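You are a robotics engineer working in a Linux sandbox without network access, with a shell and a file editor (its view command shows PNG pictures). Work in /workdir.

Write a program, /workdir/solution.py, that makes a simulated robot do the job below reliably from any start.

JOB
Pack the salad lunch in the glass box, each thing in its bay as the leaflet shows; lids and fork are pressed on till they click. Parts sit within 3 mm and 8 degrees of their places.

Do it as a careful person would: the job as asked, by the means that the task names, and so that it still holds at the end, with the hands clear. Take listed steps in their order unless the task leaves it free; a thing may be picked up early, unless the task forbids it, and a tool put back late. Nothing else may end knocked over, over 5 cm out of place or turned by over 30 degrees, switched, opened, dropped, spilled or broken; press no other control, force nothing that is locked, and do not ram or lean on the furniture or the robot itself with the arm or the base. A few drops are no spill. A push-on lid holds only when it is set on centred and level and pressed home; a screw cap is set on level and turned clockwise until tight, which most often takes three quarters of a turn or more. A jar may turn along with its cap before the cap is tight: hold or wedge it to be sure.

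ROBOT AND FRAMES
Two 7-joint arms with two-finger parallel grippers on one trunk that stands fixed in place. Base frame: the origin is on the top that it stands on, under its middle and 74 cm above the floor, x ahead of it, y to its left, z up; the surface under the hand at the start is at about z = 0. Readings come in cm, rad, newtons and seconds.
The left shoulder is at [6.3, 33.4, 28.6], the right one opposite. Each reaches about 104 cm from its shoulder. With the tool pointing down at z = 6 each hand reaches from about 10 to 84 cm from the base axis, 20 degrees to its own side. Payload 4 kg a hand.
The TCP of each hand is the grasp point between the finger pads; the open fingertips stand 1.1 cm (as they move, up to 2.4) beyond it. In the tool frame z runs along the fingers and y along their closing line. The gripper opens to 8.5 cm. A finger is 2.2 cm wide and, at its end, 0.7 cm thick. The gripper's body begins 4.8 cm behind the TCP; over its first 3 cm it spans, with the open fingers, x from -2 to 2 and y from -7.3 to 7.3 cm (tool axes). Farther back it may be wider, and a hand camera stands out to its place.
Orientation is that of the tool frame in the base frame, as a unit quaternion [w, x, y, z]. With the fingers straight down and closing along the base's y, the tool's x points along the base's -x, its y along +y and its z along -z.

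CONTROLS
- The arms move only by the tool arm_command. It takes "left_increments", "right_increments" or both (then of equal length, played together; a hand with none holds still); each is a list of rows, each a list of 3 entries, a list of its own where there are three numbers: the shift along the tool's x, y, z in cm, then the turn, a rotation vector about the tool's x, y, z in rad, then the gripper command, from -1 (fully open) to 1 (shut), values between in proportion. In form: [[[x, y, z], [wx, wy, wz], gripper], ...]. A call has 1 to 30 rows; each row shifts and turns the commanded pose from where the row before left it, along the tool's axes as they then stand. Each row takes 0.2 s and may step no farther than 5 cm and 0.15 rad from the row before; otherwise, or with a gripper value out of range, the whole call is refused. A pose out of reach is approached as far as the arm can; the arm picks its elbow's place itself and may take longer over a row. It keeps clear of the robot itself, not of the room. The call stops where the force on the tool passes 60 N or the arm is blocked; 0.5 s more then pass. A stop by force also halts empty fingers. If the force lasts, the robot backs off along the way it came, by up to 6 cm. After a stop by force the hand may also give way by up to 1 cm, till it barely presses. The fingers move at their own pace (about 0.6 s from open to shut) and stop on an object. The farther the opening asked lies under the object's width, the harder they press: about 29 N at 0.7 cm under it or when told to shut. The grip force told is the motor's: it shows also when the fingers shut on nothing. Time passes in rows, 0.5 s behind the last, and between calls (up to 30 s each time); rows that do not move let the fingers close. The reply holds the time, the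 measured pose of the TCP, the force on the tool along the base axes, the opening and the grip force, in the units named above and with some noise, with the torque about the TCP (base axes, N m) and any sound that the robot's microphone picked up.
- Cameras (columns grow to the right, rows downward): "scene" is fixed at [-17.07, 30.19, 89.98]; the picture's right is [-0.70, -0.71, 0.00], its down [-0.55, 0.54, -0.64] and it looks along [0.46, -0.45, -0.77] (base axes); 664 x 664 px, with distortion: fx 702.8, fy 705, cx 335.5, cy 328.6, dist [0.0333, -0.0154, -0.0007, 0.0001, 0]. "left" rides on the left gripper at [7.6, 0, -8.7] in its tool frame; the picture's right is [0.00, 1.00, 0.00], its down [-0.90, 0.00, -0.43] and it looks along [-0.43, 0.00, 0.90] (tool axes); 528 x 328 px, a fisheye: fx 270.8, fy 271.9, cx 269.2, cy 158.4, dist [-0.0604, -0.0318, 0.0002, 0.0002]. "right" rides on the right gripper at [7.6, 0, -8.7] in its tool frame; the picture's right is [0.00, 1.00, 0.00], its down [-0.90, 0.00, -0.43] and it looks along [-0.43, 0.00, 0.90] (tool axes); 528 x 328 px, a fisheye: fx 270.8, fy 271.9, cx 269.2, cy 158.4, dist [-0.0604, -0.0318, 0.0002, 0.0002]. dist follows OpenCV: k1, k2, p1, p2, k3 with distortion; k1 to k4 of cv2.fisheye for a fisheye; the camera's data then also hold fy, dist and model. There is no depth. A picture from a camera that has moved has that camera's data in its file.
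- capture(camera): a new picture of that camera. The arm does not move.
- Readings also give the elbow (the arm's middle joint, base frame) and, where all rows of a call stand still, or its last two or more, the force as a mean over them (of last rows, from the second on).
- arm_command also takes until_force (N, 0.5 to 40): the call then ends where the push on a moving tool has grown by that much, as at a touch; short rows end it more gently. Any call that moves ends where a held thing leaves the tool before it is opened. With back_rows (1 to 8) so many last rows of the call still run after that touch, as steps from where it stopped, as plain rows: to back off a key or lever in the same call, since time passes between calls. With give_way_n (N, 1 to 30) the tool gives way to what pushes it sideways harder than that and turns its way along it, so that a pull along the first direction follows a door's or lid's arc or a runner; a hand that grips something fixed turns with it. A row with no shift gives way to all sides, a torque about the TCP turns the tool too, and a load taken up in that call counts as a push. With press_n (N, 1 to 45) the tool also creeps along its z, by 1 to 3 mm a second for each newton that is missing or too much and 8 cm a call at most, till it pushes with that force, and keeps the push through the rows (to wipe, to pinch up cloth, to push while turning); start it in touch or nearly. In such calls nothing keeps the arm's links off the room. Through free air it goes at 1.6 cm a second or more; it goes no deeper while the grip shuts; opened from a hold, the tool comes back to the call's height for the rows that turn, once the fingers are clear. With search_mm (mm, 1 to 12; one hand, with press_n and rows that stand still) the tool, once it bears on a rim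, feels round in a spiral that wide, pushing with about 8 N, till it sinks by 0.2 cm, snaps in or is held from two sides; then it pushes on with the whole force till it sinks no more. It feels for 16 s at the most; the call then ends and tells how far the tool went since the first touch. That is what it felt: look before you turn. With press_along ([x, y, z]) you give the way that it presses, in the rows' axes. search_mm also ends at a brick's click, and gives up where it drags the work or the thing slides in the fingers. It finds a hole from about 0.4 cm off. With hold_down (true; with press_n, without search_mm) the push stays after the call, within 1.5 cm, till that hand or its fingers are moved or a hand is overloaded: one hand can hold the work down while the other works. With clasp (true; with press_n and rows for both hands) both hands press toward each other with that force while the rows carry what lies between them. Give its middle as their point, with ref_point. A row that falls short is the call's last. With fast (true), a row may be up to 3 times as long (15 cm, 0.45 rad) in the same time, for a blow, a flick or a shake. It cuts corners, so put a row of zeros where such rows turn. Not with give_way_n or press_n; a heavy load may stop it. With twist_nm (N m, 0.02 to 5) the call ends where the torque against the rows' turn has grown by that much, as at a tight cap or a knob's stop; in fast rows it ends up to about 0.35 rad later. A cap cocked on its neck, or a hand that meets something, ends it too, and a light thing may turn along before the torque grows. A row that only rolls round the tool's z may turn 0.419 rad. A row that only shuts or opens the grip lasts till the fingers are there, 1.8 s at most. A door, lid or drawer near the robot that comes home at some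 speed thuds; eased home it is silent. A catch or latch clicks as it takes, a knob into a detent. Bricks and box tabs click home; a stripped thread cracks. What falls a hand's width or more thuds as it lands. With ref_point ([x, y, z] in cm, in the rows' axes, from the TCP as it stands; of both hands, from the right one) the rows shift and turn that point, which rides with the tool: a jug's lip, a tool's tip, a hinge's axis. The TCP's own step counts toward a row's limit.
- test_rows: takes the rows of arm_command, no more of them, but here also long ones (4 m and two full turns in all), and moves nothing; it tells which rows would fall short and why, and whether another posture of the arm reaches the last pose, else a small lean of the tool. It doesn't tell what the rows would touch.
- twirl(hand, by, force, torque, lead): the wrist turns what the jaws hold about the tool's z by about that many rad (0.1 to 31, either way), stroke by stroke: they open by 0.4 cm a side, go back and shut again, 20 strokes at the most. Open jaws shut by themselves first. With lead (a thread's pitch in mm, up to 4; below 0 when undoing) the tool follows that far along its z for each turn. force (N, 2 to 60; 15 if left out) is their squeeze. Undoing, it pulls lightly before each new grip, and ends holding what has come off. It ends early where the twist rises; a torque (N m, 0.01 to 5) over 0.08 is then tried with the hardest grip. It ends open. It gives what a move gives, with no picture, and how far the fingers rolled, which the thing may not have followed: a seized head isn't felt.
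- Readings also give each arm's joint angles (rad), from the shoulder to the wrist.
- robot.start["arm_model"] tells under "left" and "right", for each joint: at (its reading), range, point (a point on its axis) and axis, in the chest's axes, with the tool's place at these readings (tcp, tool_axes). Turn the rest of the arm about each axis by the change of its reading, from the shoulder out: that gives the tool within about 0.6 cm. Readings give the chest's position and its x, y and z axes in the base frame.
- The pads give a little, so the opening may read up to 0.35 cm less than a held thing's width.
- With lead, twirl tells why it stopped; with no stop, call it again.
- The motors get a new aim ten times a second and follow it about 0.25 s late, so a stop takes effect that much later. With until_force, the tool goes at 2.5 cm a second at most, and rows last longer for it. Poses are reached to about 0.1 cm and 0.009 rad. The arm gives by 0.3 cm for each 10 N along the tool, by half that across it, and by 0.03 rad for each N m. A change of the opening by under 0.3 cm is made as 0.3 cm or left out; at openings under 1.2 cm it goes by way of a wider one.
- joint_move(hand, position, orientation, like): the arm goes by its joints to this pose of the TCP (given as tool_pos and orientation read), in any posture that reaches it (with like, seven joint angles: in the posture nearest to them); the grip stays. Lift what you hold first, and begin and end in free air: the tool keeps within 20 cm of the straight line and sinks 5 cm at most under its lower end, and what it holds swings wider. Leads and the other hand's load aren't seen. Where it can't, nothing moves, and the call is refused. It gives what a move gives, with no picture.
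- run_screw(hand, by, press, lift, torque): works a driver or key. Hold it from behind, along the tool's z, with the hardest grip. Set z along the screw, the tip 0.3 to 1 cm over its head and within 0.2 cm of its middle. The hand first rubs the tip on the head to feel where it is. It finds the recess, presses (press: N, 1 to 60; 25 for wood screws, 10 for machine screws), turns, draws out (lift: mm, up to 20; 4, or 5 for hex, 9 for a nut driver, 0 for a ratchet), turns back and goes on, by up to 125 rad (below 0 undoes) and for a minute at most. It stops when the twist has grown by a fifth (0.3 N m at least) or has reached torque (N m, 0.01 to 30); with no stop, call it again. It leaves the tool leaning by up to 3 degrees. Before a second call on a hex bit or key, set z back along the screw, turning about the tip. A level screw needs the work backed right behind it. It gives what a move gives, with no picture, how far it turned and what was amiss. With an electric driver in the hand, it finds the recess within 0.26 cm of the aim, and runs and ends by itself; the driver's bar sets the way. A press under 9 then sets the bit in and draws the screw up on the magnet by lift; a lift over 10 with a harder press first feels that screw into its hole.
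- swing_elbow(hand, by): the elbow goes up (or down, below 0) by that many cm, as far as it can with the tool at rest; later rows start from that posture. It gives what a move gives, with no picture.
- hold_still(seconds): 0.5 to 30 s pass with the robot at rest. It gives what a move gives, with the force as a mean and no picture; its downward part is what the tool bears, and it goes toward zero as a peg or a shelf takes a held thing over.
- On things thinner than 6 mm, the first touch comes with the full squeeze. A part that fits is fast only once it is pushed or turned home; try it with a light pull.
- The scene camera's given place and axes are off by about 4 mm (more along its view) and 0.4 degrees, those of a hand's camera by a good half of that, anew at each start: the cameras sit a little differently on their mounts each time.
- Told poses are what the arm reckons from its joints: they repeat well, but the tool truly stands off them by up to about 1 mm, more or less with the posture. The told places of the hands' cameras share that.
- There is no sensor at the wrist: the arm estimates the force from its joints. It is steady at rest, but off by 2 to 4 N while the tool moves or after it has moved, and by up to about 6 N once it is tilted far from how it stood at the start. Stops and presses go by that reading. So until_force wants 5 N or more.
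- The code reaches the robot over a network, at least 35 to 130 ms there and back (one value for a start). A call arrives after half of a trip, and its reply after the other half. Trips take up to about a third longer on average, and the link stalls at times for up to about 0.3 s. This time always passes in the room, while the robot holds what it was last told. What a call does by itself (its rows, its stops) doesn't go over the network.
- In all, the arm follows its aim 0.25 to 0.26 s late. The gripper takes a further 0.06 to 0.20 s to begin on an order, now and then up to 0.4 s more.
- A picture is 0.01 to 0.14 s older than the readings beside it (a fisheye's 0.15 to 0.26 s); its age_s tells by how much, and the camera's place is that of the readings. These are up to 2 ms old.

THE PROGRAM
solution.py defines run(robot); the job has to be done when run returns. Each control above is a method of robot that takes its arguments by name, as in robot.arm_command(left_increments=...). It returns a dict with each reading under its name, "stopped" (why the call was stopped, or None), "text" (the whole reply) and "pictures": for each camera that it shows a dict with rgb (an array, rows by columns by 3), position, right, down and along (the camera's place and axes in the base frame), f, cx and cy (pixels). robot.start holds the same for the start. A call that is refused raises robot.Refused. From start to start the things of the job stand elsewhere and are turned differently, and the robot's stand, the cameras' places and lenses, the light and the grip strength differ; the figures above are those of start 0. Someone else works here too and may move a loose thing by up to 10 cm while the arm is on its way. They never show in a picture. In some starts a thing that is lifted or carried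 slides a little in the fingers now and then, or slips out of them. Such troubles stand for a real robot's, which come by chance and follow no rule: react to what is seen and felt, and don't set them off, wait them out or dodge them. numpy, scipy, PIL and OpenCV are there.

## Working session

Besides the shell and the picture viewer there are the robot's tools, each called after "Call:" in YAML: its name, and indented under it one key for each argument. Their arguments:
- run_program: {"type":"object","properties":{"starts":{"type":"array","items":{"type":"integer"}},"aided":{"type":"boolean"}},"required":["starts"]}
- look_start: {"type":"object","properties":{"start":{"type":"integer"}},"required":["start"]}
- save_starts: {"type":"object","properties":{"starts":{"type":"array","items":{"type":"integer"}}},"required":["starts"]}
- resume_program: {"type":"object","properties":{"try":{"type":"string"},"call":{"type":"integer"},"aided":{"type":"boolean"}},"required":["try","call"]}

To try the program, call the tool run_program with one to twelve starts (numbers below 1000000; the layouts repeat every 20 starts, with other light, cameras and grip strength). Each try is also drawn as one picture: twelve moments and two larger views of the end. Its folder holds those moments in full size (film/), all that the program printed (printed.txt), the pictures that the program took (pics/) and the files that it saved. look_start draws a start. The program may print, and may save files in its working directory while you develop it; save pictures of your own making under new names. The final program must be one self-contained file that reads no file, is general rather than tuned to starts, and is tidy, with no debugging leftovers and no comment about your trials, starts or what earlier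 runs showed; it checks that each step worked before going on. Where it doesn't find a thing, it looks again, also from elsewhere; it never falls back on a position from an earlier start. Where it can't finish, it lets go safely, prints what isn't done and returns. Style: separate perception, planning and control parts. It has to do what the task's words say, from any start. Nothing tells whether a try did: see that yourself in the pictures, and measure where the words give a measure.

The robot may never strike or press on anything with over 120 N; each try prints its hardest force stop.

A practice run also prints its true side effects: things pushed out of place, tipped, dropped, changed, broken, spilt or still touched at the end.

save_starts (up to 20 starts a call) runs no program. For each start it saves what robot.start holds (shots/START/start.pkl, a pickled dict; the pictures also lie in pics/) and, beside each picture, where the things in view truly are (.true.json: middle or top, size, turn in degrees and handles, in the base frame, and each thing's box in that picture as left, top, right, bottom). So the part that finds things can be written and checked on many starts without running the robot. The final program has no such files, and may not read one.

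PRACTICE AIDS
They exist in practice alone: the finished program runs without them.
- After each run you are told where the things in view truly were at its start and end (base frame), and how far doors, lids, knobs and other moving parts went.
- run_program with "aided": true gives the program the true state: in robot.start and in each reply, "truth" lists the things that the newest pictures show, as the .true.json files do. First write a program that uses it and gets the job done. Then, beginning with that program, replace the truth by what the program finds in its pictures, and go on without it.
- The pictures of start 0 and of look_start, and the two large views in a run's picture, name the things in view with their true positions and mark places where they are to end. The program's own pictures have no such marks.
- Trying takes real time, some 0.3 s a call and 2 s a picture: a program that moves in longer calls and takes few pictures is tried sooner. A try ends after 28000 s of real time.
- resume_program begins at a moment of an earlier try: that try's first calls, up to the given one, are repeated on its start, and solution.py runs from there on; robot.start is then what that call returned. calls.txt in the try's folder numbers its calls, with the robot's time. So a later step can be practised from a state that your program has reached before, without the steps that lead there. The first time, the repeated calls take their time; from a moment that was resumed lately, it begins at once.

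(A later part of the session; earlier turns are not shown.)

View /workdir/runs/047_start130/pics/000_scene.png

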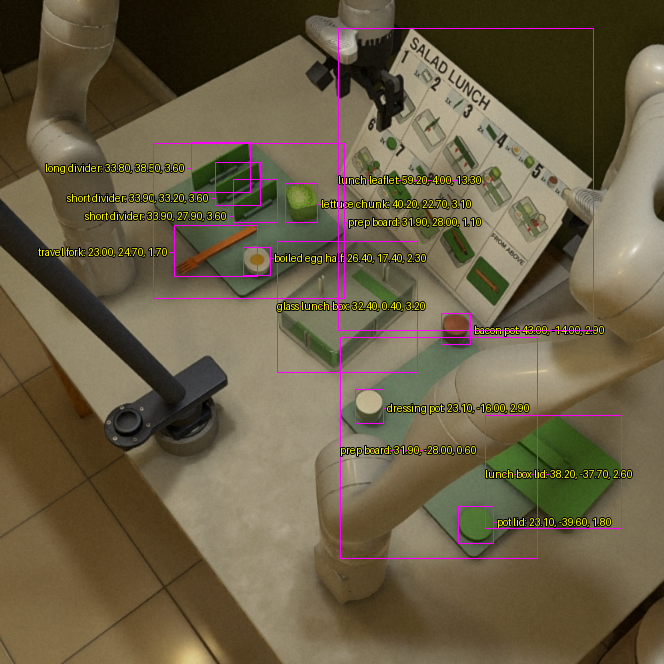

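View /workdir/runs/047_start130/pics/000_left.png

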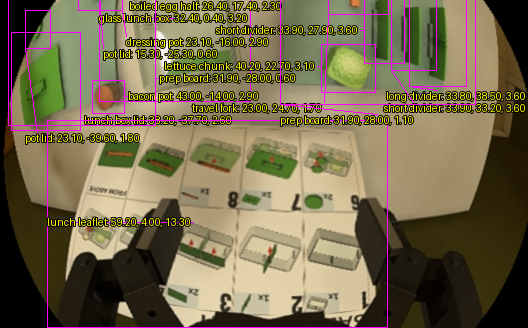

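Call:
run_program:
  starts: [142,143,144,145,146,147,148,149,151,154,157,160]
  aided: false

```text
start 142: the program ran to its end; ended at 2893 s after 1449 calls; force stops 0; side effects: none; picture: runs/048_start142/film.png
truly, at the start (base frame, cm): glass lunch box middle [28.9, 10.5, 3.2], turned -90.0 degrees; long divider middle [33.9, 49.1, 3.6], turned 2.0 degrees; short divider middle [34.1, 43.8, 3.6], turned 2.0 degrees; short divider middle [34.4, 38.5, 3.6], turned 2.0 degrees; lettuce chunk middle [39.4, 27.3, 3.1], turned 83.0 degrees; boiled egg half middle [29.1, 25.9, 2.3], turned -133.0 degrees; dressing pot middle [37.0, -3.7, 2.9], turned 81.0 degrees; bacon pot middle [26.9, -9.2, 2.9], turned -116.0 degrees; pot lid middle [8.4, -16.3, 0.6], turned 154.0 degrees; pot lid middle [28.9, -18.9, 1.8], turned -164.0 degrees; lunch box lid middle [42.9, -26.1, 2.4], turned 92.0 degrees; travel fork middle [23.8, 43.0, 1.7], turned -86.0 degrees; prep board middle [32.9, -18.0, 0.6], turned -93.0 degrees; lunch leaflet middle [59.0, 13.9, 13.3], turned -93.0 degrees; prep board middle [32.4, 38.5, 1.1], turned -88.0 degrees
truly, at the end (base frame, cm): glass lunch box middle [28.9, 10.5, 3.2], turned -90.0 degrees; long divider middle [28.9, 10.4, 3.1], turned 0.0 degrees; short divider middle [28.9, 5.6, 3.1], turned -90.0 degrees; short divider middle [28.9, 15.2, 3.1], turned -90.0 degrees; lettuce chunk middle [32.2, 15.2, 2.6], turned -91.0 degrees; boiled egg half middle [29.1, 25.9, 2.3], turned -133.0 degrees; dressing pot middle [37.0, -3.7, 2.9], turned 81.0 degrees; bacon pot middle [26.9, -9.2, 2.9], turned -116.0 degrees; pot lid middle [8.4, -16.3, 0.6], turned 154.0 degrees; pot lid middle [28.9, -18.9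, 1.8], turned -164.0 degrees; lunch box lid middle [42.9, -26.1, 2.4], turned 92.0 degrees; travel fork middle [23.8, 43.0, 1.7], turned -86.0 degrees; prep board middle [32.4, 38.5, 1.1], turned -88.0 degrees
Trying again, since the egg is not where it was.
Trying again, since the egg is not where it was.
Trying again, since the egg is not to be found.
Trying again, since the egg is not where it was.
Trying again, since the egg is not where it was.
Trying again, since the egg is not where it was.
Trying again, since the egg is not where it was.
Trying again, since the egg is not where it was.
Trying again, since the egg is not where it was.
Trying again, since the egg is not where it was.
Trying again, since the egg is not where it was.
Trying again, since the egg is not to be found.
Trying again, since the egg is not to be found.
Trying again, since the egg is not to be found.
Trying again, since the egg is not where it was.
Trying again, since the egg is not to be found.
Trying again, since the egg is not to be found.
Trying again, since the egg is not to be found.
Trying again, since the egg is not to be found.
Trying again, since the egg is not where it was.
Giving up, since the egg is not where it was. Not packed: egg, dressing pot, bacon pot, pot lid, pot lid, box lid, fork.

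start 143: the program ran to its end; ended at 1293 s after 612 calls; force stops 0; side effects: none; picture: runs/048_start143/film.png
truly, at the start (base frame, cm): glass lunch box middle [28.4, 4.7, 3.2], turned -162.0 degrees; long divider middle [30.6, 46.3, 3.6], turned -8.0 degrees; short divider middle [29.9, 41.0, 3.6], turned -8.0 degrees; short divider middle [29.2, 35.7, 3.6], turned -8.0 degrees; lettuce chunk middle [37.0, 26.6, 3.1], turned -44.0 degrees; boiled egg half middle [22.8, 23.4, 2.3], turned -3.0 degrees; dressing pot middle [18.1, -11.0, 2.9], turned -90.0 degrees; bacon pot middle [20.0, -26.6, 2.9], turned -1.0 degrees; pot lid middle [8.1, -23.4, 0.6], turned -155.0 degrees; pot lid middle [18.1, -34.6, 1.8], turned -90.0 degrees; lunch box lid middle [31.7, -23.0, 2.6], turned -90.0 degrees; travel fork middle [19.6, 42.0, 1.7], turned -95.0 degrees; lunch leaflet middle [54.4, 4.9, 13.3], turned -90.0 degrees; prep board middle [26.9, -23.0, 0.6], turned -90.0 degrees; prep board middle [27.3, 36.1, 1.1], turned -98.0 degrees
truly, at the end (base frame, cm): glass lunch box middle [28.4, 4.7, 3.2], turned -162.0 degrees; short divider middle [23.8, 3.2, 3.1], turned 18.0 degrees; boiled egg half middle [31.9, 9.2, 1.8], turned -162.0 degrees; lunch box lid middle [28.4, 4.7, 7.1], turned 18.0 degrees; travel fork middle [28.4, 4.7, 8.2], turned -162.0 degrees; prep board middle [27.3, 36.1, 1.1], turned -98.0 degrees
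Trying again, since the pot lid has moved.
Trying again, since the pot lid is not where it was.
The lunch is packed.

start 144: the program ran to its end; ended at 1122 s after 537 calls; force stops 0; side effects: none; picture: runs/048_start144/film.png
truly, at the start (base frame, cm): glass lunch box middle [23.2, 6.8, 3.2], turned -166.0 degrees; long divider middle [33.5, 44.1, 3.6], turned 9.0 degrees; short divider middle [34.3, 38.9, 3.6], turned 9.0 degrees; short divider middle [35.2, 33.7, 3.6], turned 9.0 degrees; lettuce chunk middle [43.7, 19.0, 2.6], turned -140.0 degrees; boiled egg half middle [38.8, 27.4, 2.3], turned 24.0 degrees; dressing pot middle [37.8, -4.0, 2.1], turned 25.0 degrees; bacon pot middle [25.2, -6.0, 2.3], turned -163.0 degrees; pot lid middle [8.6, -21.4, 0.6], turned -29.0 degrees; pot lid middle [23.1, -34.6, 1.8], turned -90.0 degrees; lunch box lid middle [38.7, -29.6, 2.6], turned 77.0 degrees; travel fork middle [24.1, 36.8, 1.7], turned -78.0 degrees; lunch leaflet middle [59.6, 7.0, 13.3], turned -87.0 degrees; prep board middle [33.2, 33.5, 1.1], turned -81.0 degrees; prep board middle [31.9, -23.0, 0.6], turned -90.0 degrees
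truly, at the end (base frame, cm): glass lunch box middle [23.2, 6.8, 3.2], turned -166.0 degrees; dressing pot middle [19.3, 2.6, 2.4], turned 99.0 degrees; pot lid middle [19.3, 2.6, 3.9], turned -129.0 degrees; lunch box lid middle [23.2, 6.8, 7.1], turned -165.0 degrees; travel fork middle [23.2, 6.8, 8.2], turned -166.0 degrees; prep board middle [33.2, 33.5, 1.1], turned -80.0 degrees
The lunch is packed.

start 145: the program ran to its end; ended at 1046 s after 519 calls; force stops 0; side effects: none; picture: runs/048_start145/film.png
truly, at the start (base frame, cm): glass lunch box middle [29.5, 5.1, 3.2], turned -180.0 degrees; long divider middle [31.7, 40.6, 3.6], turned -8.0 degrees; short divider middle [30.9, 35.4, 3.6], turned -8.0 degrees; short divider middle [30.2, 30.1, 3.6], turned -8.0 degrees; lettuce chunk middle [26.7, 24.7, 3.1], turned 179.0 degrees; boiled egg half middle [18.7, 21.4, 2.3], turned 98.0 degrees; dressing pot middle [18.1, -11.0, 2.9], turned -90.0 degrees; bacon pot middle [18.1, -18.5, 2.9], turned -90.0 degrees; pot lid middle [18.1, -26.4, 1.8], turned -90.0 degrees; pot lid middle [18.1, -34.6, 1.8], turned -90.0 degrees; lunch box lid middle [34.5, -31.0, 2.6], turned 12.0 degrees; travel fork middle [20.5, 36.5, 1.7], turned -96.0 degrees; lunch leaflet middle [54.0, 2.8, 13.3], turned -89.0 degrees; prep board middle [26.9, -23.0, 0.6], turned -90.0 degrees; prep board middle [28.2, 30.5, 1.1], turned -98.0 degrees
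truly, at the end (base frame, cm): glass lunch box middle [29.5, 5.1, 3.2], turned -180.0 degrees; short divider middle [24.7, 5.0, 3.1], turned 0.0 degrees; lunch box lid middle [29.5, 5.1, 7.1], turned -180.0 degrees; travel fork middle [29.5, 5.1, 8.2], turned -180.0 degrees
Trying again, since the lettuce has moved.
Trying again, since the lettuce is not where it was.
The lunch is packed.

start 146: the program ran to its end; ended at 1084 s after 546 calls; force stops 0; side effects: none; picture: runs/048_start146/film.png
truly, at the start (base frame, cm): glass lunch box middle [27.1, -0.2, 3.2], turned -93.0 degrees; long divider middle [36.8, 39.5, 3.6], turned -5.0 degrees; short divider middle [36.3, 34.2, 3.6], turned -5.0 degrees; short divider middle [35.8, 29.0, 3.6], turned -5.0 degrees; lettuce chunk middle [42.8, 12.8, 2.7], turned -173.0 degrees; boiled egg half middle [38.8, 22.0, 2.3], turned -103.0 degrees; dressing pot middle [23.1, -16.0, 2.9], turned -90.0 degrees; bacon pot middle [23.1, -23.5, 2.9], turned -90.0 degrees; pot lid middle [18.8, -30.7, 1.5], turned -59.0 degrees; pot lid middle [23.1, -39.6, 1.8], turned -90.0 degrees; lunch box lid middle [36.7, -28.0, 2.6], turned -90.0 degrees; travel fork middle [25.9, 34.8, 1.7], turned -93.0 degrees; lunch leaflet middle [58.8, -3.1, 13.3], turned -90.0 degrees; prep board middle [31.9, -28.0, 0.6], turned -90.0 degrees; prep board middle [33.9, 29.2, 1.1], turned -95.0 degrees
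truly, at the end (base frame, cm): glass lunch box middle [27.1, -0.2, 3.2], turned -93.0 degrees; lunch box lid middle [27.1, -0.2, 7.1], turned -93.0 degrees; travel fork middle [27.1, -0.2, 8.2], turned -93.0 degrees
Trying again, since the egg has moved.
Trying again, since the egg is not where it was.
The lunch is packed.

start 147: the program ran to its end; ended at 1246 s after 604 calls; force stops 0; side effects: none; picture: runs/048_start147/film.png
truly, at the start (base frame, cm): glass lunch box middle [29.1, -9.4, 3.2], turned 9.0 degrees; long divider middle [33.9, 28.5, 3.6], turned 0.0 degrees; short divider middle [33.9, 23.2, 3.6], turned 0.0 degrees; short divider middle [33.9, 17.9, 3.6], turned 0.0 degrees; lettuce chunk middle [37.5, 6.2, 3.1], turned -108.0 degrees; boiled egg half middle [26.0, 2.7, 1.8], turned 125.0 degrees; dressing pot middle [41.8, -26.3, 2.9], turned -178.0 degrees; bacon pot middle [25.8, -32.8, 2.9], turned 69.0 degrees; pot lid middle [16.6, -40.1, 0.6], turned -47.0 degrees; pot lid middle [23.1, -49.6, 1.8], turned -90.0 degrees; lunch box lid middle [39.2, -48.1, 2.6], turned 151.0 degrees; travel fork middle [23.1, 32.6, 1.7], turned 74.0 degrees; lunch leaflet middle [58.5, -5.4, 13.3], turned -86.0 degrees; prep board middle [31.9, -38.0, 0.6], turned -90.0 degrees; prep board middle [31.9, 18.0, 1.1], turned -90.0 degrees
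truly, at the end (base frame, cm): glass lunch box middle [29.1, -9.4, 3.2], turned 9.0 degrees; pot lid middle [24.8, -13.4, 3.9], turned -20.0 degrees; lunch box lid middle [29.1, -9.4, 7.1], turned -170.0 degrees; travel fork middle [29.1, -9.4, 8.2], turned -171.0 degrees; prep board middle [31.9, -38.0, 0.6], turned -90.0 degrees
Trying again, since the arm stopped: stopped (right hand): the held thing left the tool; the commanded pose is now the measured one.
The lunch is packed.

start 148: the program ran to its end; ended at 1261 s after 602 calls; force stops 0; side effects: none; picture: runs/048_start148/film.png
truly, at the start (base frame, cm): glass lunch box middle [23.4, 13.3, 3.2], turned -10.0 degrees; long divider middle [33.9, 48.5, 3.6], turned 0.0 degrees; short divider middle [33.9, 43.2, 3.6], turned 0.0 degrees; short divider middle [33.9, 37.9, 3.6], turned 0.0 degrees; lettuce chunk middle [44.5, 34.1, 2.8], turned -20.0 degrees; boiled egg half middle [29.7, 30.2, 2.3], turned 86.0 degrees; dressing pot middle [42.7, -1.3, 2.3], turned -23.0 degrees; bacon pot middle [31.9, -8.2, 2.9], turned 160.0 degrees; pot lid middle [23.3, -18.3, 1.8], turned -97.0 degrees; pot lid middle [22.7, -28.9, 1.8], turned -93.0 degrees; lunch box lid middle [42.4, -21.6, 2.6], turned -180.0 degrees; travel fork middle [23.5, 42.8, 1.7], turned -88.0 degrees; lunch leaflet middle [58.5, 8.3, 13.3], turned -89.0 degrees; prep board middle [32.1, -17.8, 0.6], turned -93.0 degrees; prep board middle [31.9, 38.0, 1.1], turned -90.0 degrees
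truly, at the end (base frame, cm): glass lunch box middle [23.5, 13.3, 3.2], turned -10.0 degrees; long divider middle [23.5, 13.3, 3.1], turned -100.0 degrees; lettuce chunk middle [19.2, 17.3, 2.6], turned -11.0 degrees; boiled egg half middle [18.3, 11.0, 1.8], turned -9.0 degrees; dressing pot middle [28.8, 15.6, 2.4], turned 133.0 degrees; pot lid middle [28.8, 15.6, 3.9], turned -2.0 degrees; lunch box lid middle [23.5, 13.3, 7.1], turned 170.0 degrees; travel fork middle [23.5, 13.3, 8.2], turned -10.0 degrees; prep board middle [31.9, 38.0, 1.1], turned -90.0 degrees
Trying again, since the arm stopped: stopped in row 7 (left hand): the held thing left the tool; the commanded pose is now the measured one.
Trying again, since the fingers met something beside the pot lid.
The lunch is packed.

start 149: the program ran to its end; ended at 1172 s after 535 calls; force stops 0; side effects: none; picture: runs/048_start149/film.png
truly, at the start (base frame, cm): glass lunch box middle [29.4, -8.2, 3.2], turned -171.0 degrees; long divider middle [34.4, 28.8, 3.6], turned -2.0 degrees; short divider middle [34.2, 23.5, 3.6], turned -2.0 degrees; short divider middle [34.1, 18.2, 3.6], turned -2.0 degrees; lettuce chunk middle [44.8, 13.3, 2.7], turned -84.0 degrees; boiled egg half middle [23.1, 7.2, 2.3], turned 73.0 degrees; dressing pot middle [23.6, -21.6, 2.4], turned 123.0 degrees; bacon pot middle [23.1, -33.5, 2.9], turned -90.0 degrees; pot lid middle [19.0, -42.2, 1.6], turned 82.0 degrees; pot lid middle [23.1, -49.6, 1.8], turned -90.0 degrees; lunch box lid middle [39.9, -46.4, 2.6], turned -125.0 degrees; travel fork middle [23.8, 23.5, 1.7], turned -90.0 degrees; lunch leaflet middle [59.4, -2.1, 13.3], turned -91.0 degrees; prep board middle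 [31.9, -38.0, 0.6], turned -90.0 degrees; prep board middle [32.1, 18.4, 1.1], turned -92.0 degrees
truly, at the end (base frame, cm): glass lunch box middle [29.4, -8.2, 3.2], turned -171.0 degrees; long divider middle [29.4, -8.2, 3.1], turned -81.0 degrees; boiled egg half middle [33.7, -4.3, 1.8], turned -171.0 degrees; bacon pot middle [24.2, -5.7, 2.4], turned 136.0 degrees; pot lid middle [25.3, -12.1, 3.9], turned 162.0 degrees; pot lid middle [24.2, -5.7, 3.9], turned 49.0 degrees; lunch box lid middle [29.4, -8.2, 7.1], turned 9.0 degrees; travel fork middle [29.4, -8.2, 8.2], turned -171.0 degrees; prep board middle [31.9, -38.0, 0.6], turned -90.0 degrees
Trying again, since the short divider is not where it was.
The lunch is packed.

start 151: the program ran to its end; ended at 1403 s after 683 calls; force stops 0; side effects: none; picture: runs/048_start151/film.png
truly, at the start (base frame, cm): glass lunch box middle [32.8, 11.0, 3.2], turned 13.0 degrees; long divider middle [33.9, 48.5, 3.6], turned 0.0 degrees; short divider middle [33.9, 43.2, 3.6], turned 0.0 degrees; short divider middle [33.9, 37.9, 3.6], turned 0.0 degrees; lettuce chunk middle [45.1, 31.7, 2.7], turned 164.0 degrees; boiled egg half middle [29.9, 32.2, 2.3], turned 163.0 degrees; dressing pot middle [23.1, -6.0, 2.9], turned -90.0 degrees; bacon pot middle [33.1, 0.4, 2.1], turned -27.0 degrees; pot lid middle [15.4, -20.5, 0.6], turned 102.0 degrees; pot lid middle [23.1, -29.6, 1.8], turned -90.0 degrees; lunch box lid middle [43.5, -23.1, 2.6], turned -158.0 degrees; travel fork middle [22.8, 47.5, 1.7], turned -78.0 degrees; lunch leaflet middle [60.0, 11.6, 13.3], turned -89.0 degrees; prep board middle [31.9, -18.0, 0.6], turned -90.0 degrees; prep board middle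 [31.9, 38.0, 1.1], turned -90.0 degrees
truly, at the end (base frame, cm): glass lunch box middle [32.8, 11.0, 3.2], turned 13.0 degrees; long divider middle [32.8, 11.0, 3.1], turned -77.0 degrees; short divider middle [28.0, 9.9, 3.1], turned 13.0 degrees; lettuce chunk middle [38.2, 9.0, 2.6], turned -167.0 degrees; dressing pot middle [28.8, 6.7, 2.4], turned -88.0 degrees; pot lid middle [28.8, 6.7, 3.9], turned 54.0 degrees; lunch box lid middle [32.8, 11.0, 7.1], turned 13.0 degrees; travel fork middle [32.8, 11.0, 8.2], turned -167.0 degrees; prep board middle [31.9, 38.0, 1.1], turned -90.0 degrees
Trying again, since the egg has moved.
Trying again, since the egg is not where it was.
Trying again, since the arm stopped: stopped (left hand): the held thing left the tool; the commanded pose is now the measured one.
The lunch is packed.

start 154: the program ran to its end; ended at 1288 s after 628 calls; force stops 0; side effects: none; picture: runs/048_start154/film.png
truly, at the start (base frame, cm): glass lunch box middle [30.4, 4.5, 3.2], turned 1.0 degrees; long divider middle [28.9, 43.5, 3.6], turned 0.0 degrees; short divider middle [28.9, 38.2, 3.6], turned 0.0 degrees; short divider middle [28.9, 32.9, 3.6], turned 0.0 degrees; lettuce chunk middle [31.7, 19.9, 3.1], turned 124.0 degrees; boiled egg half middle [21.7, 24.6, 2.3], turned -15.0 degrees; dressing pot middle [25.2, -4.9, 2.1], turned 9.0 degrees; bacon pot middle [18.1, -18.5, 2.9], turned -90.0 degrees; pot lid middle [-0.4, -22.3, 0.6], turned 90.0 degrees; pot lid middle [19.0, -29.0, 1.8], turned 157.0 degrees; lunch box lid middle [31.7, -23.0, 2.6], turned -90.0 degrees; travel fork middle [18.5, 37.8, 1.7], turned -88.0 degrees; lunch leaflet middle [53.4, 7.6, 13.3], turned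 -88.0 degrees; prep board middle [26.9, 33.0, 1.1], turned -90.0 degrees; prep board middle [26.9, -23.0, 0.6], turned -90.0 degrees
truly, at the end (base frame, cm): glass lunch box middle [30.4, 4.5, 3.2], turned 1.0 degrees; short divider middle [25.6, 4.4, 3.1], turned 0.0 degrees; lettuce chunk middle [35.3, 1.4, 2.6], turned -180.0 degrees; dressing pot middle [25.6, 1.3, 2.4], turned 51.0 degrees; lunch box lid middle [30.4, 4.5, 7.1], turned 1.0 degrees; travel fork middle [30.4, 4.5, 8.2], turned -180.0 degrees; prep board middle [26.9, 33.0, 1.1], turned -90.0 degrees
Trying again, since the lettuce has moved.
The lunch is packed.

start 157: the program ran to its end; ended at 996 s after 495 calls; force stops 0; side effects: none; picture: runs/048_start157/film.png
truly, at the start (base frame, cm): glass lunch box middle [27.7, 9.9, 3.2], turned -86.0 degrees; long divider middle [36.7, 49.2, 3.6], turned -10.0 degrees; short divider middle [35.7, 44.0, 3.6], turned -10.0 degrees; short divider middle [34.8, 38.8, 3.6], turned -10.0 degrees; lettuce chunk middle [44.9, 34.6, 2.8], turned -1.0 degrees; boiled egg half middle [31.3, 27.3, 2.3], turned 38.0 degrees; dressing pot middle [22.6, -5.0, 2.9], turned 115.0 degrees; bacon pot middle [43.2, -8.6, 2.9], turned 131.0 degrees; pot lid middle [19.6, -17.1, 1.8], turned -50.0 degrees; pot lid middle [23.1, -29.6, 1.8], turned -90.0 degrees; lunch box lid middle [40.4, -24.9, 2.5], turned 100.0 degrees; travel fork middle [25.4, 45.4, 1.7], turned -98.0 degrees; prep board middle [32.8, 39.2, 1.1], turned -100.0 degrees; lunch leaflet middle [58.9, 9.7, 13.3], turned -92.0 degrees; prep board middle [31.9, -18.0, 0.6], turned -90.0 degrees
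truly, at the end (base frame, cm): glass lunch box middle [27.7, 9.9, 3.2], turned -86.0 degrees; short divider middle [27.4, 14.7, 3.1], turned -86.0 degrees; lettuce chunk middle [30.6, 15.0, 2.6], turned -87.0 degrees; lunch box lid middle [27.7, 9.9, 7.1], turned -86.0 degrees; travel fork middle [27.7, 9.9, 8.2], turned -86.0 degrees; prep board middle [32.8, 39.2, 1.1], turned -100.0 degrees
The lunch is packed.

start 160: the program ran to its end; ended at 1247 s after 598 calls; force stops 0; side effects: none; picture: runs/048_start160/film.png
truly, at the start (base frame, cm): glass lunch box middle [29.4, -9.6, 3.2], turned 170.0 degrees; long divider middle [34.8, 28.0, 3.6], turned 1.0 degrees; short divider middle [34.9, 22.7, 3.6], turned 1.0 degrees; short divider middle [34.9, 17.4, 3.6], turned 1.0 degrees; lettuce chunk middle [37.0, 7.8, 3.1], turned 16.0 degrees; boiled egg half middle [29.4, 4.4, 2.3], turned 101.0 degrees; dressing pot middle [22.6, -25.6, 2.9], turned -91.0 degrees; bacon pot middle [22.5, -33.1, 2.9], turned -91.0 degrees; pot lid middle [19.9, -41.8, 1.8], turned -26.0 degrees; pot lid middle [29.9, -32.5, 1.8], turned 86.0 degrees; lunch box lid middle [38.6, -48.5, 2.6], turned -147.0 degrees; travel fork middle [24.5, 22.2, 1.7], turned -87.0 degrees; lunch leaflet middle [58.3, -11.8, 13.3], turned -89.0 degrees; prep board middle [31.3, -37.7, 0.6], turned -91.0 degrees; prep board middle [32.9, 17.5, 1.1], turned -89.0 degrees
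truly, at the end (base frame, cm): glass lunch box middle [29.5, -9.6, 3.2], turned 170.0 degrees; long divider middle [29.5, -9.7, 3.1], turned 80.0 degrees; short divider middle [24.6, -8.8, 3.1], turned -11.0 degrees; lettuce chunk middle [25.3, -5.6, 2.6], turned -10.0 degrees; boiled egg half middle [24.1, -12.0, 1.8], turned -11.0 degrees; lunch box lid middle [29.5, -9.6, 7.1], turned 170.0 degrees; travel fork middle [29.5, -9.6, 8.2], turned -10.0 degrees; prep board middle [31.3, -37.7, 0.6], turned -91.0 degrees
The lunch is packed.
```

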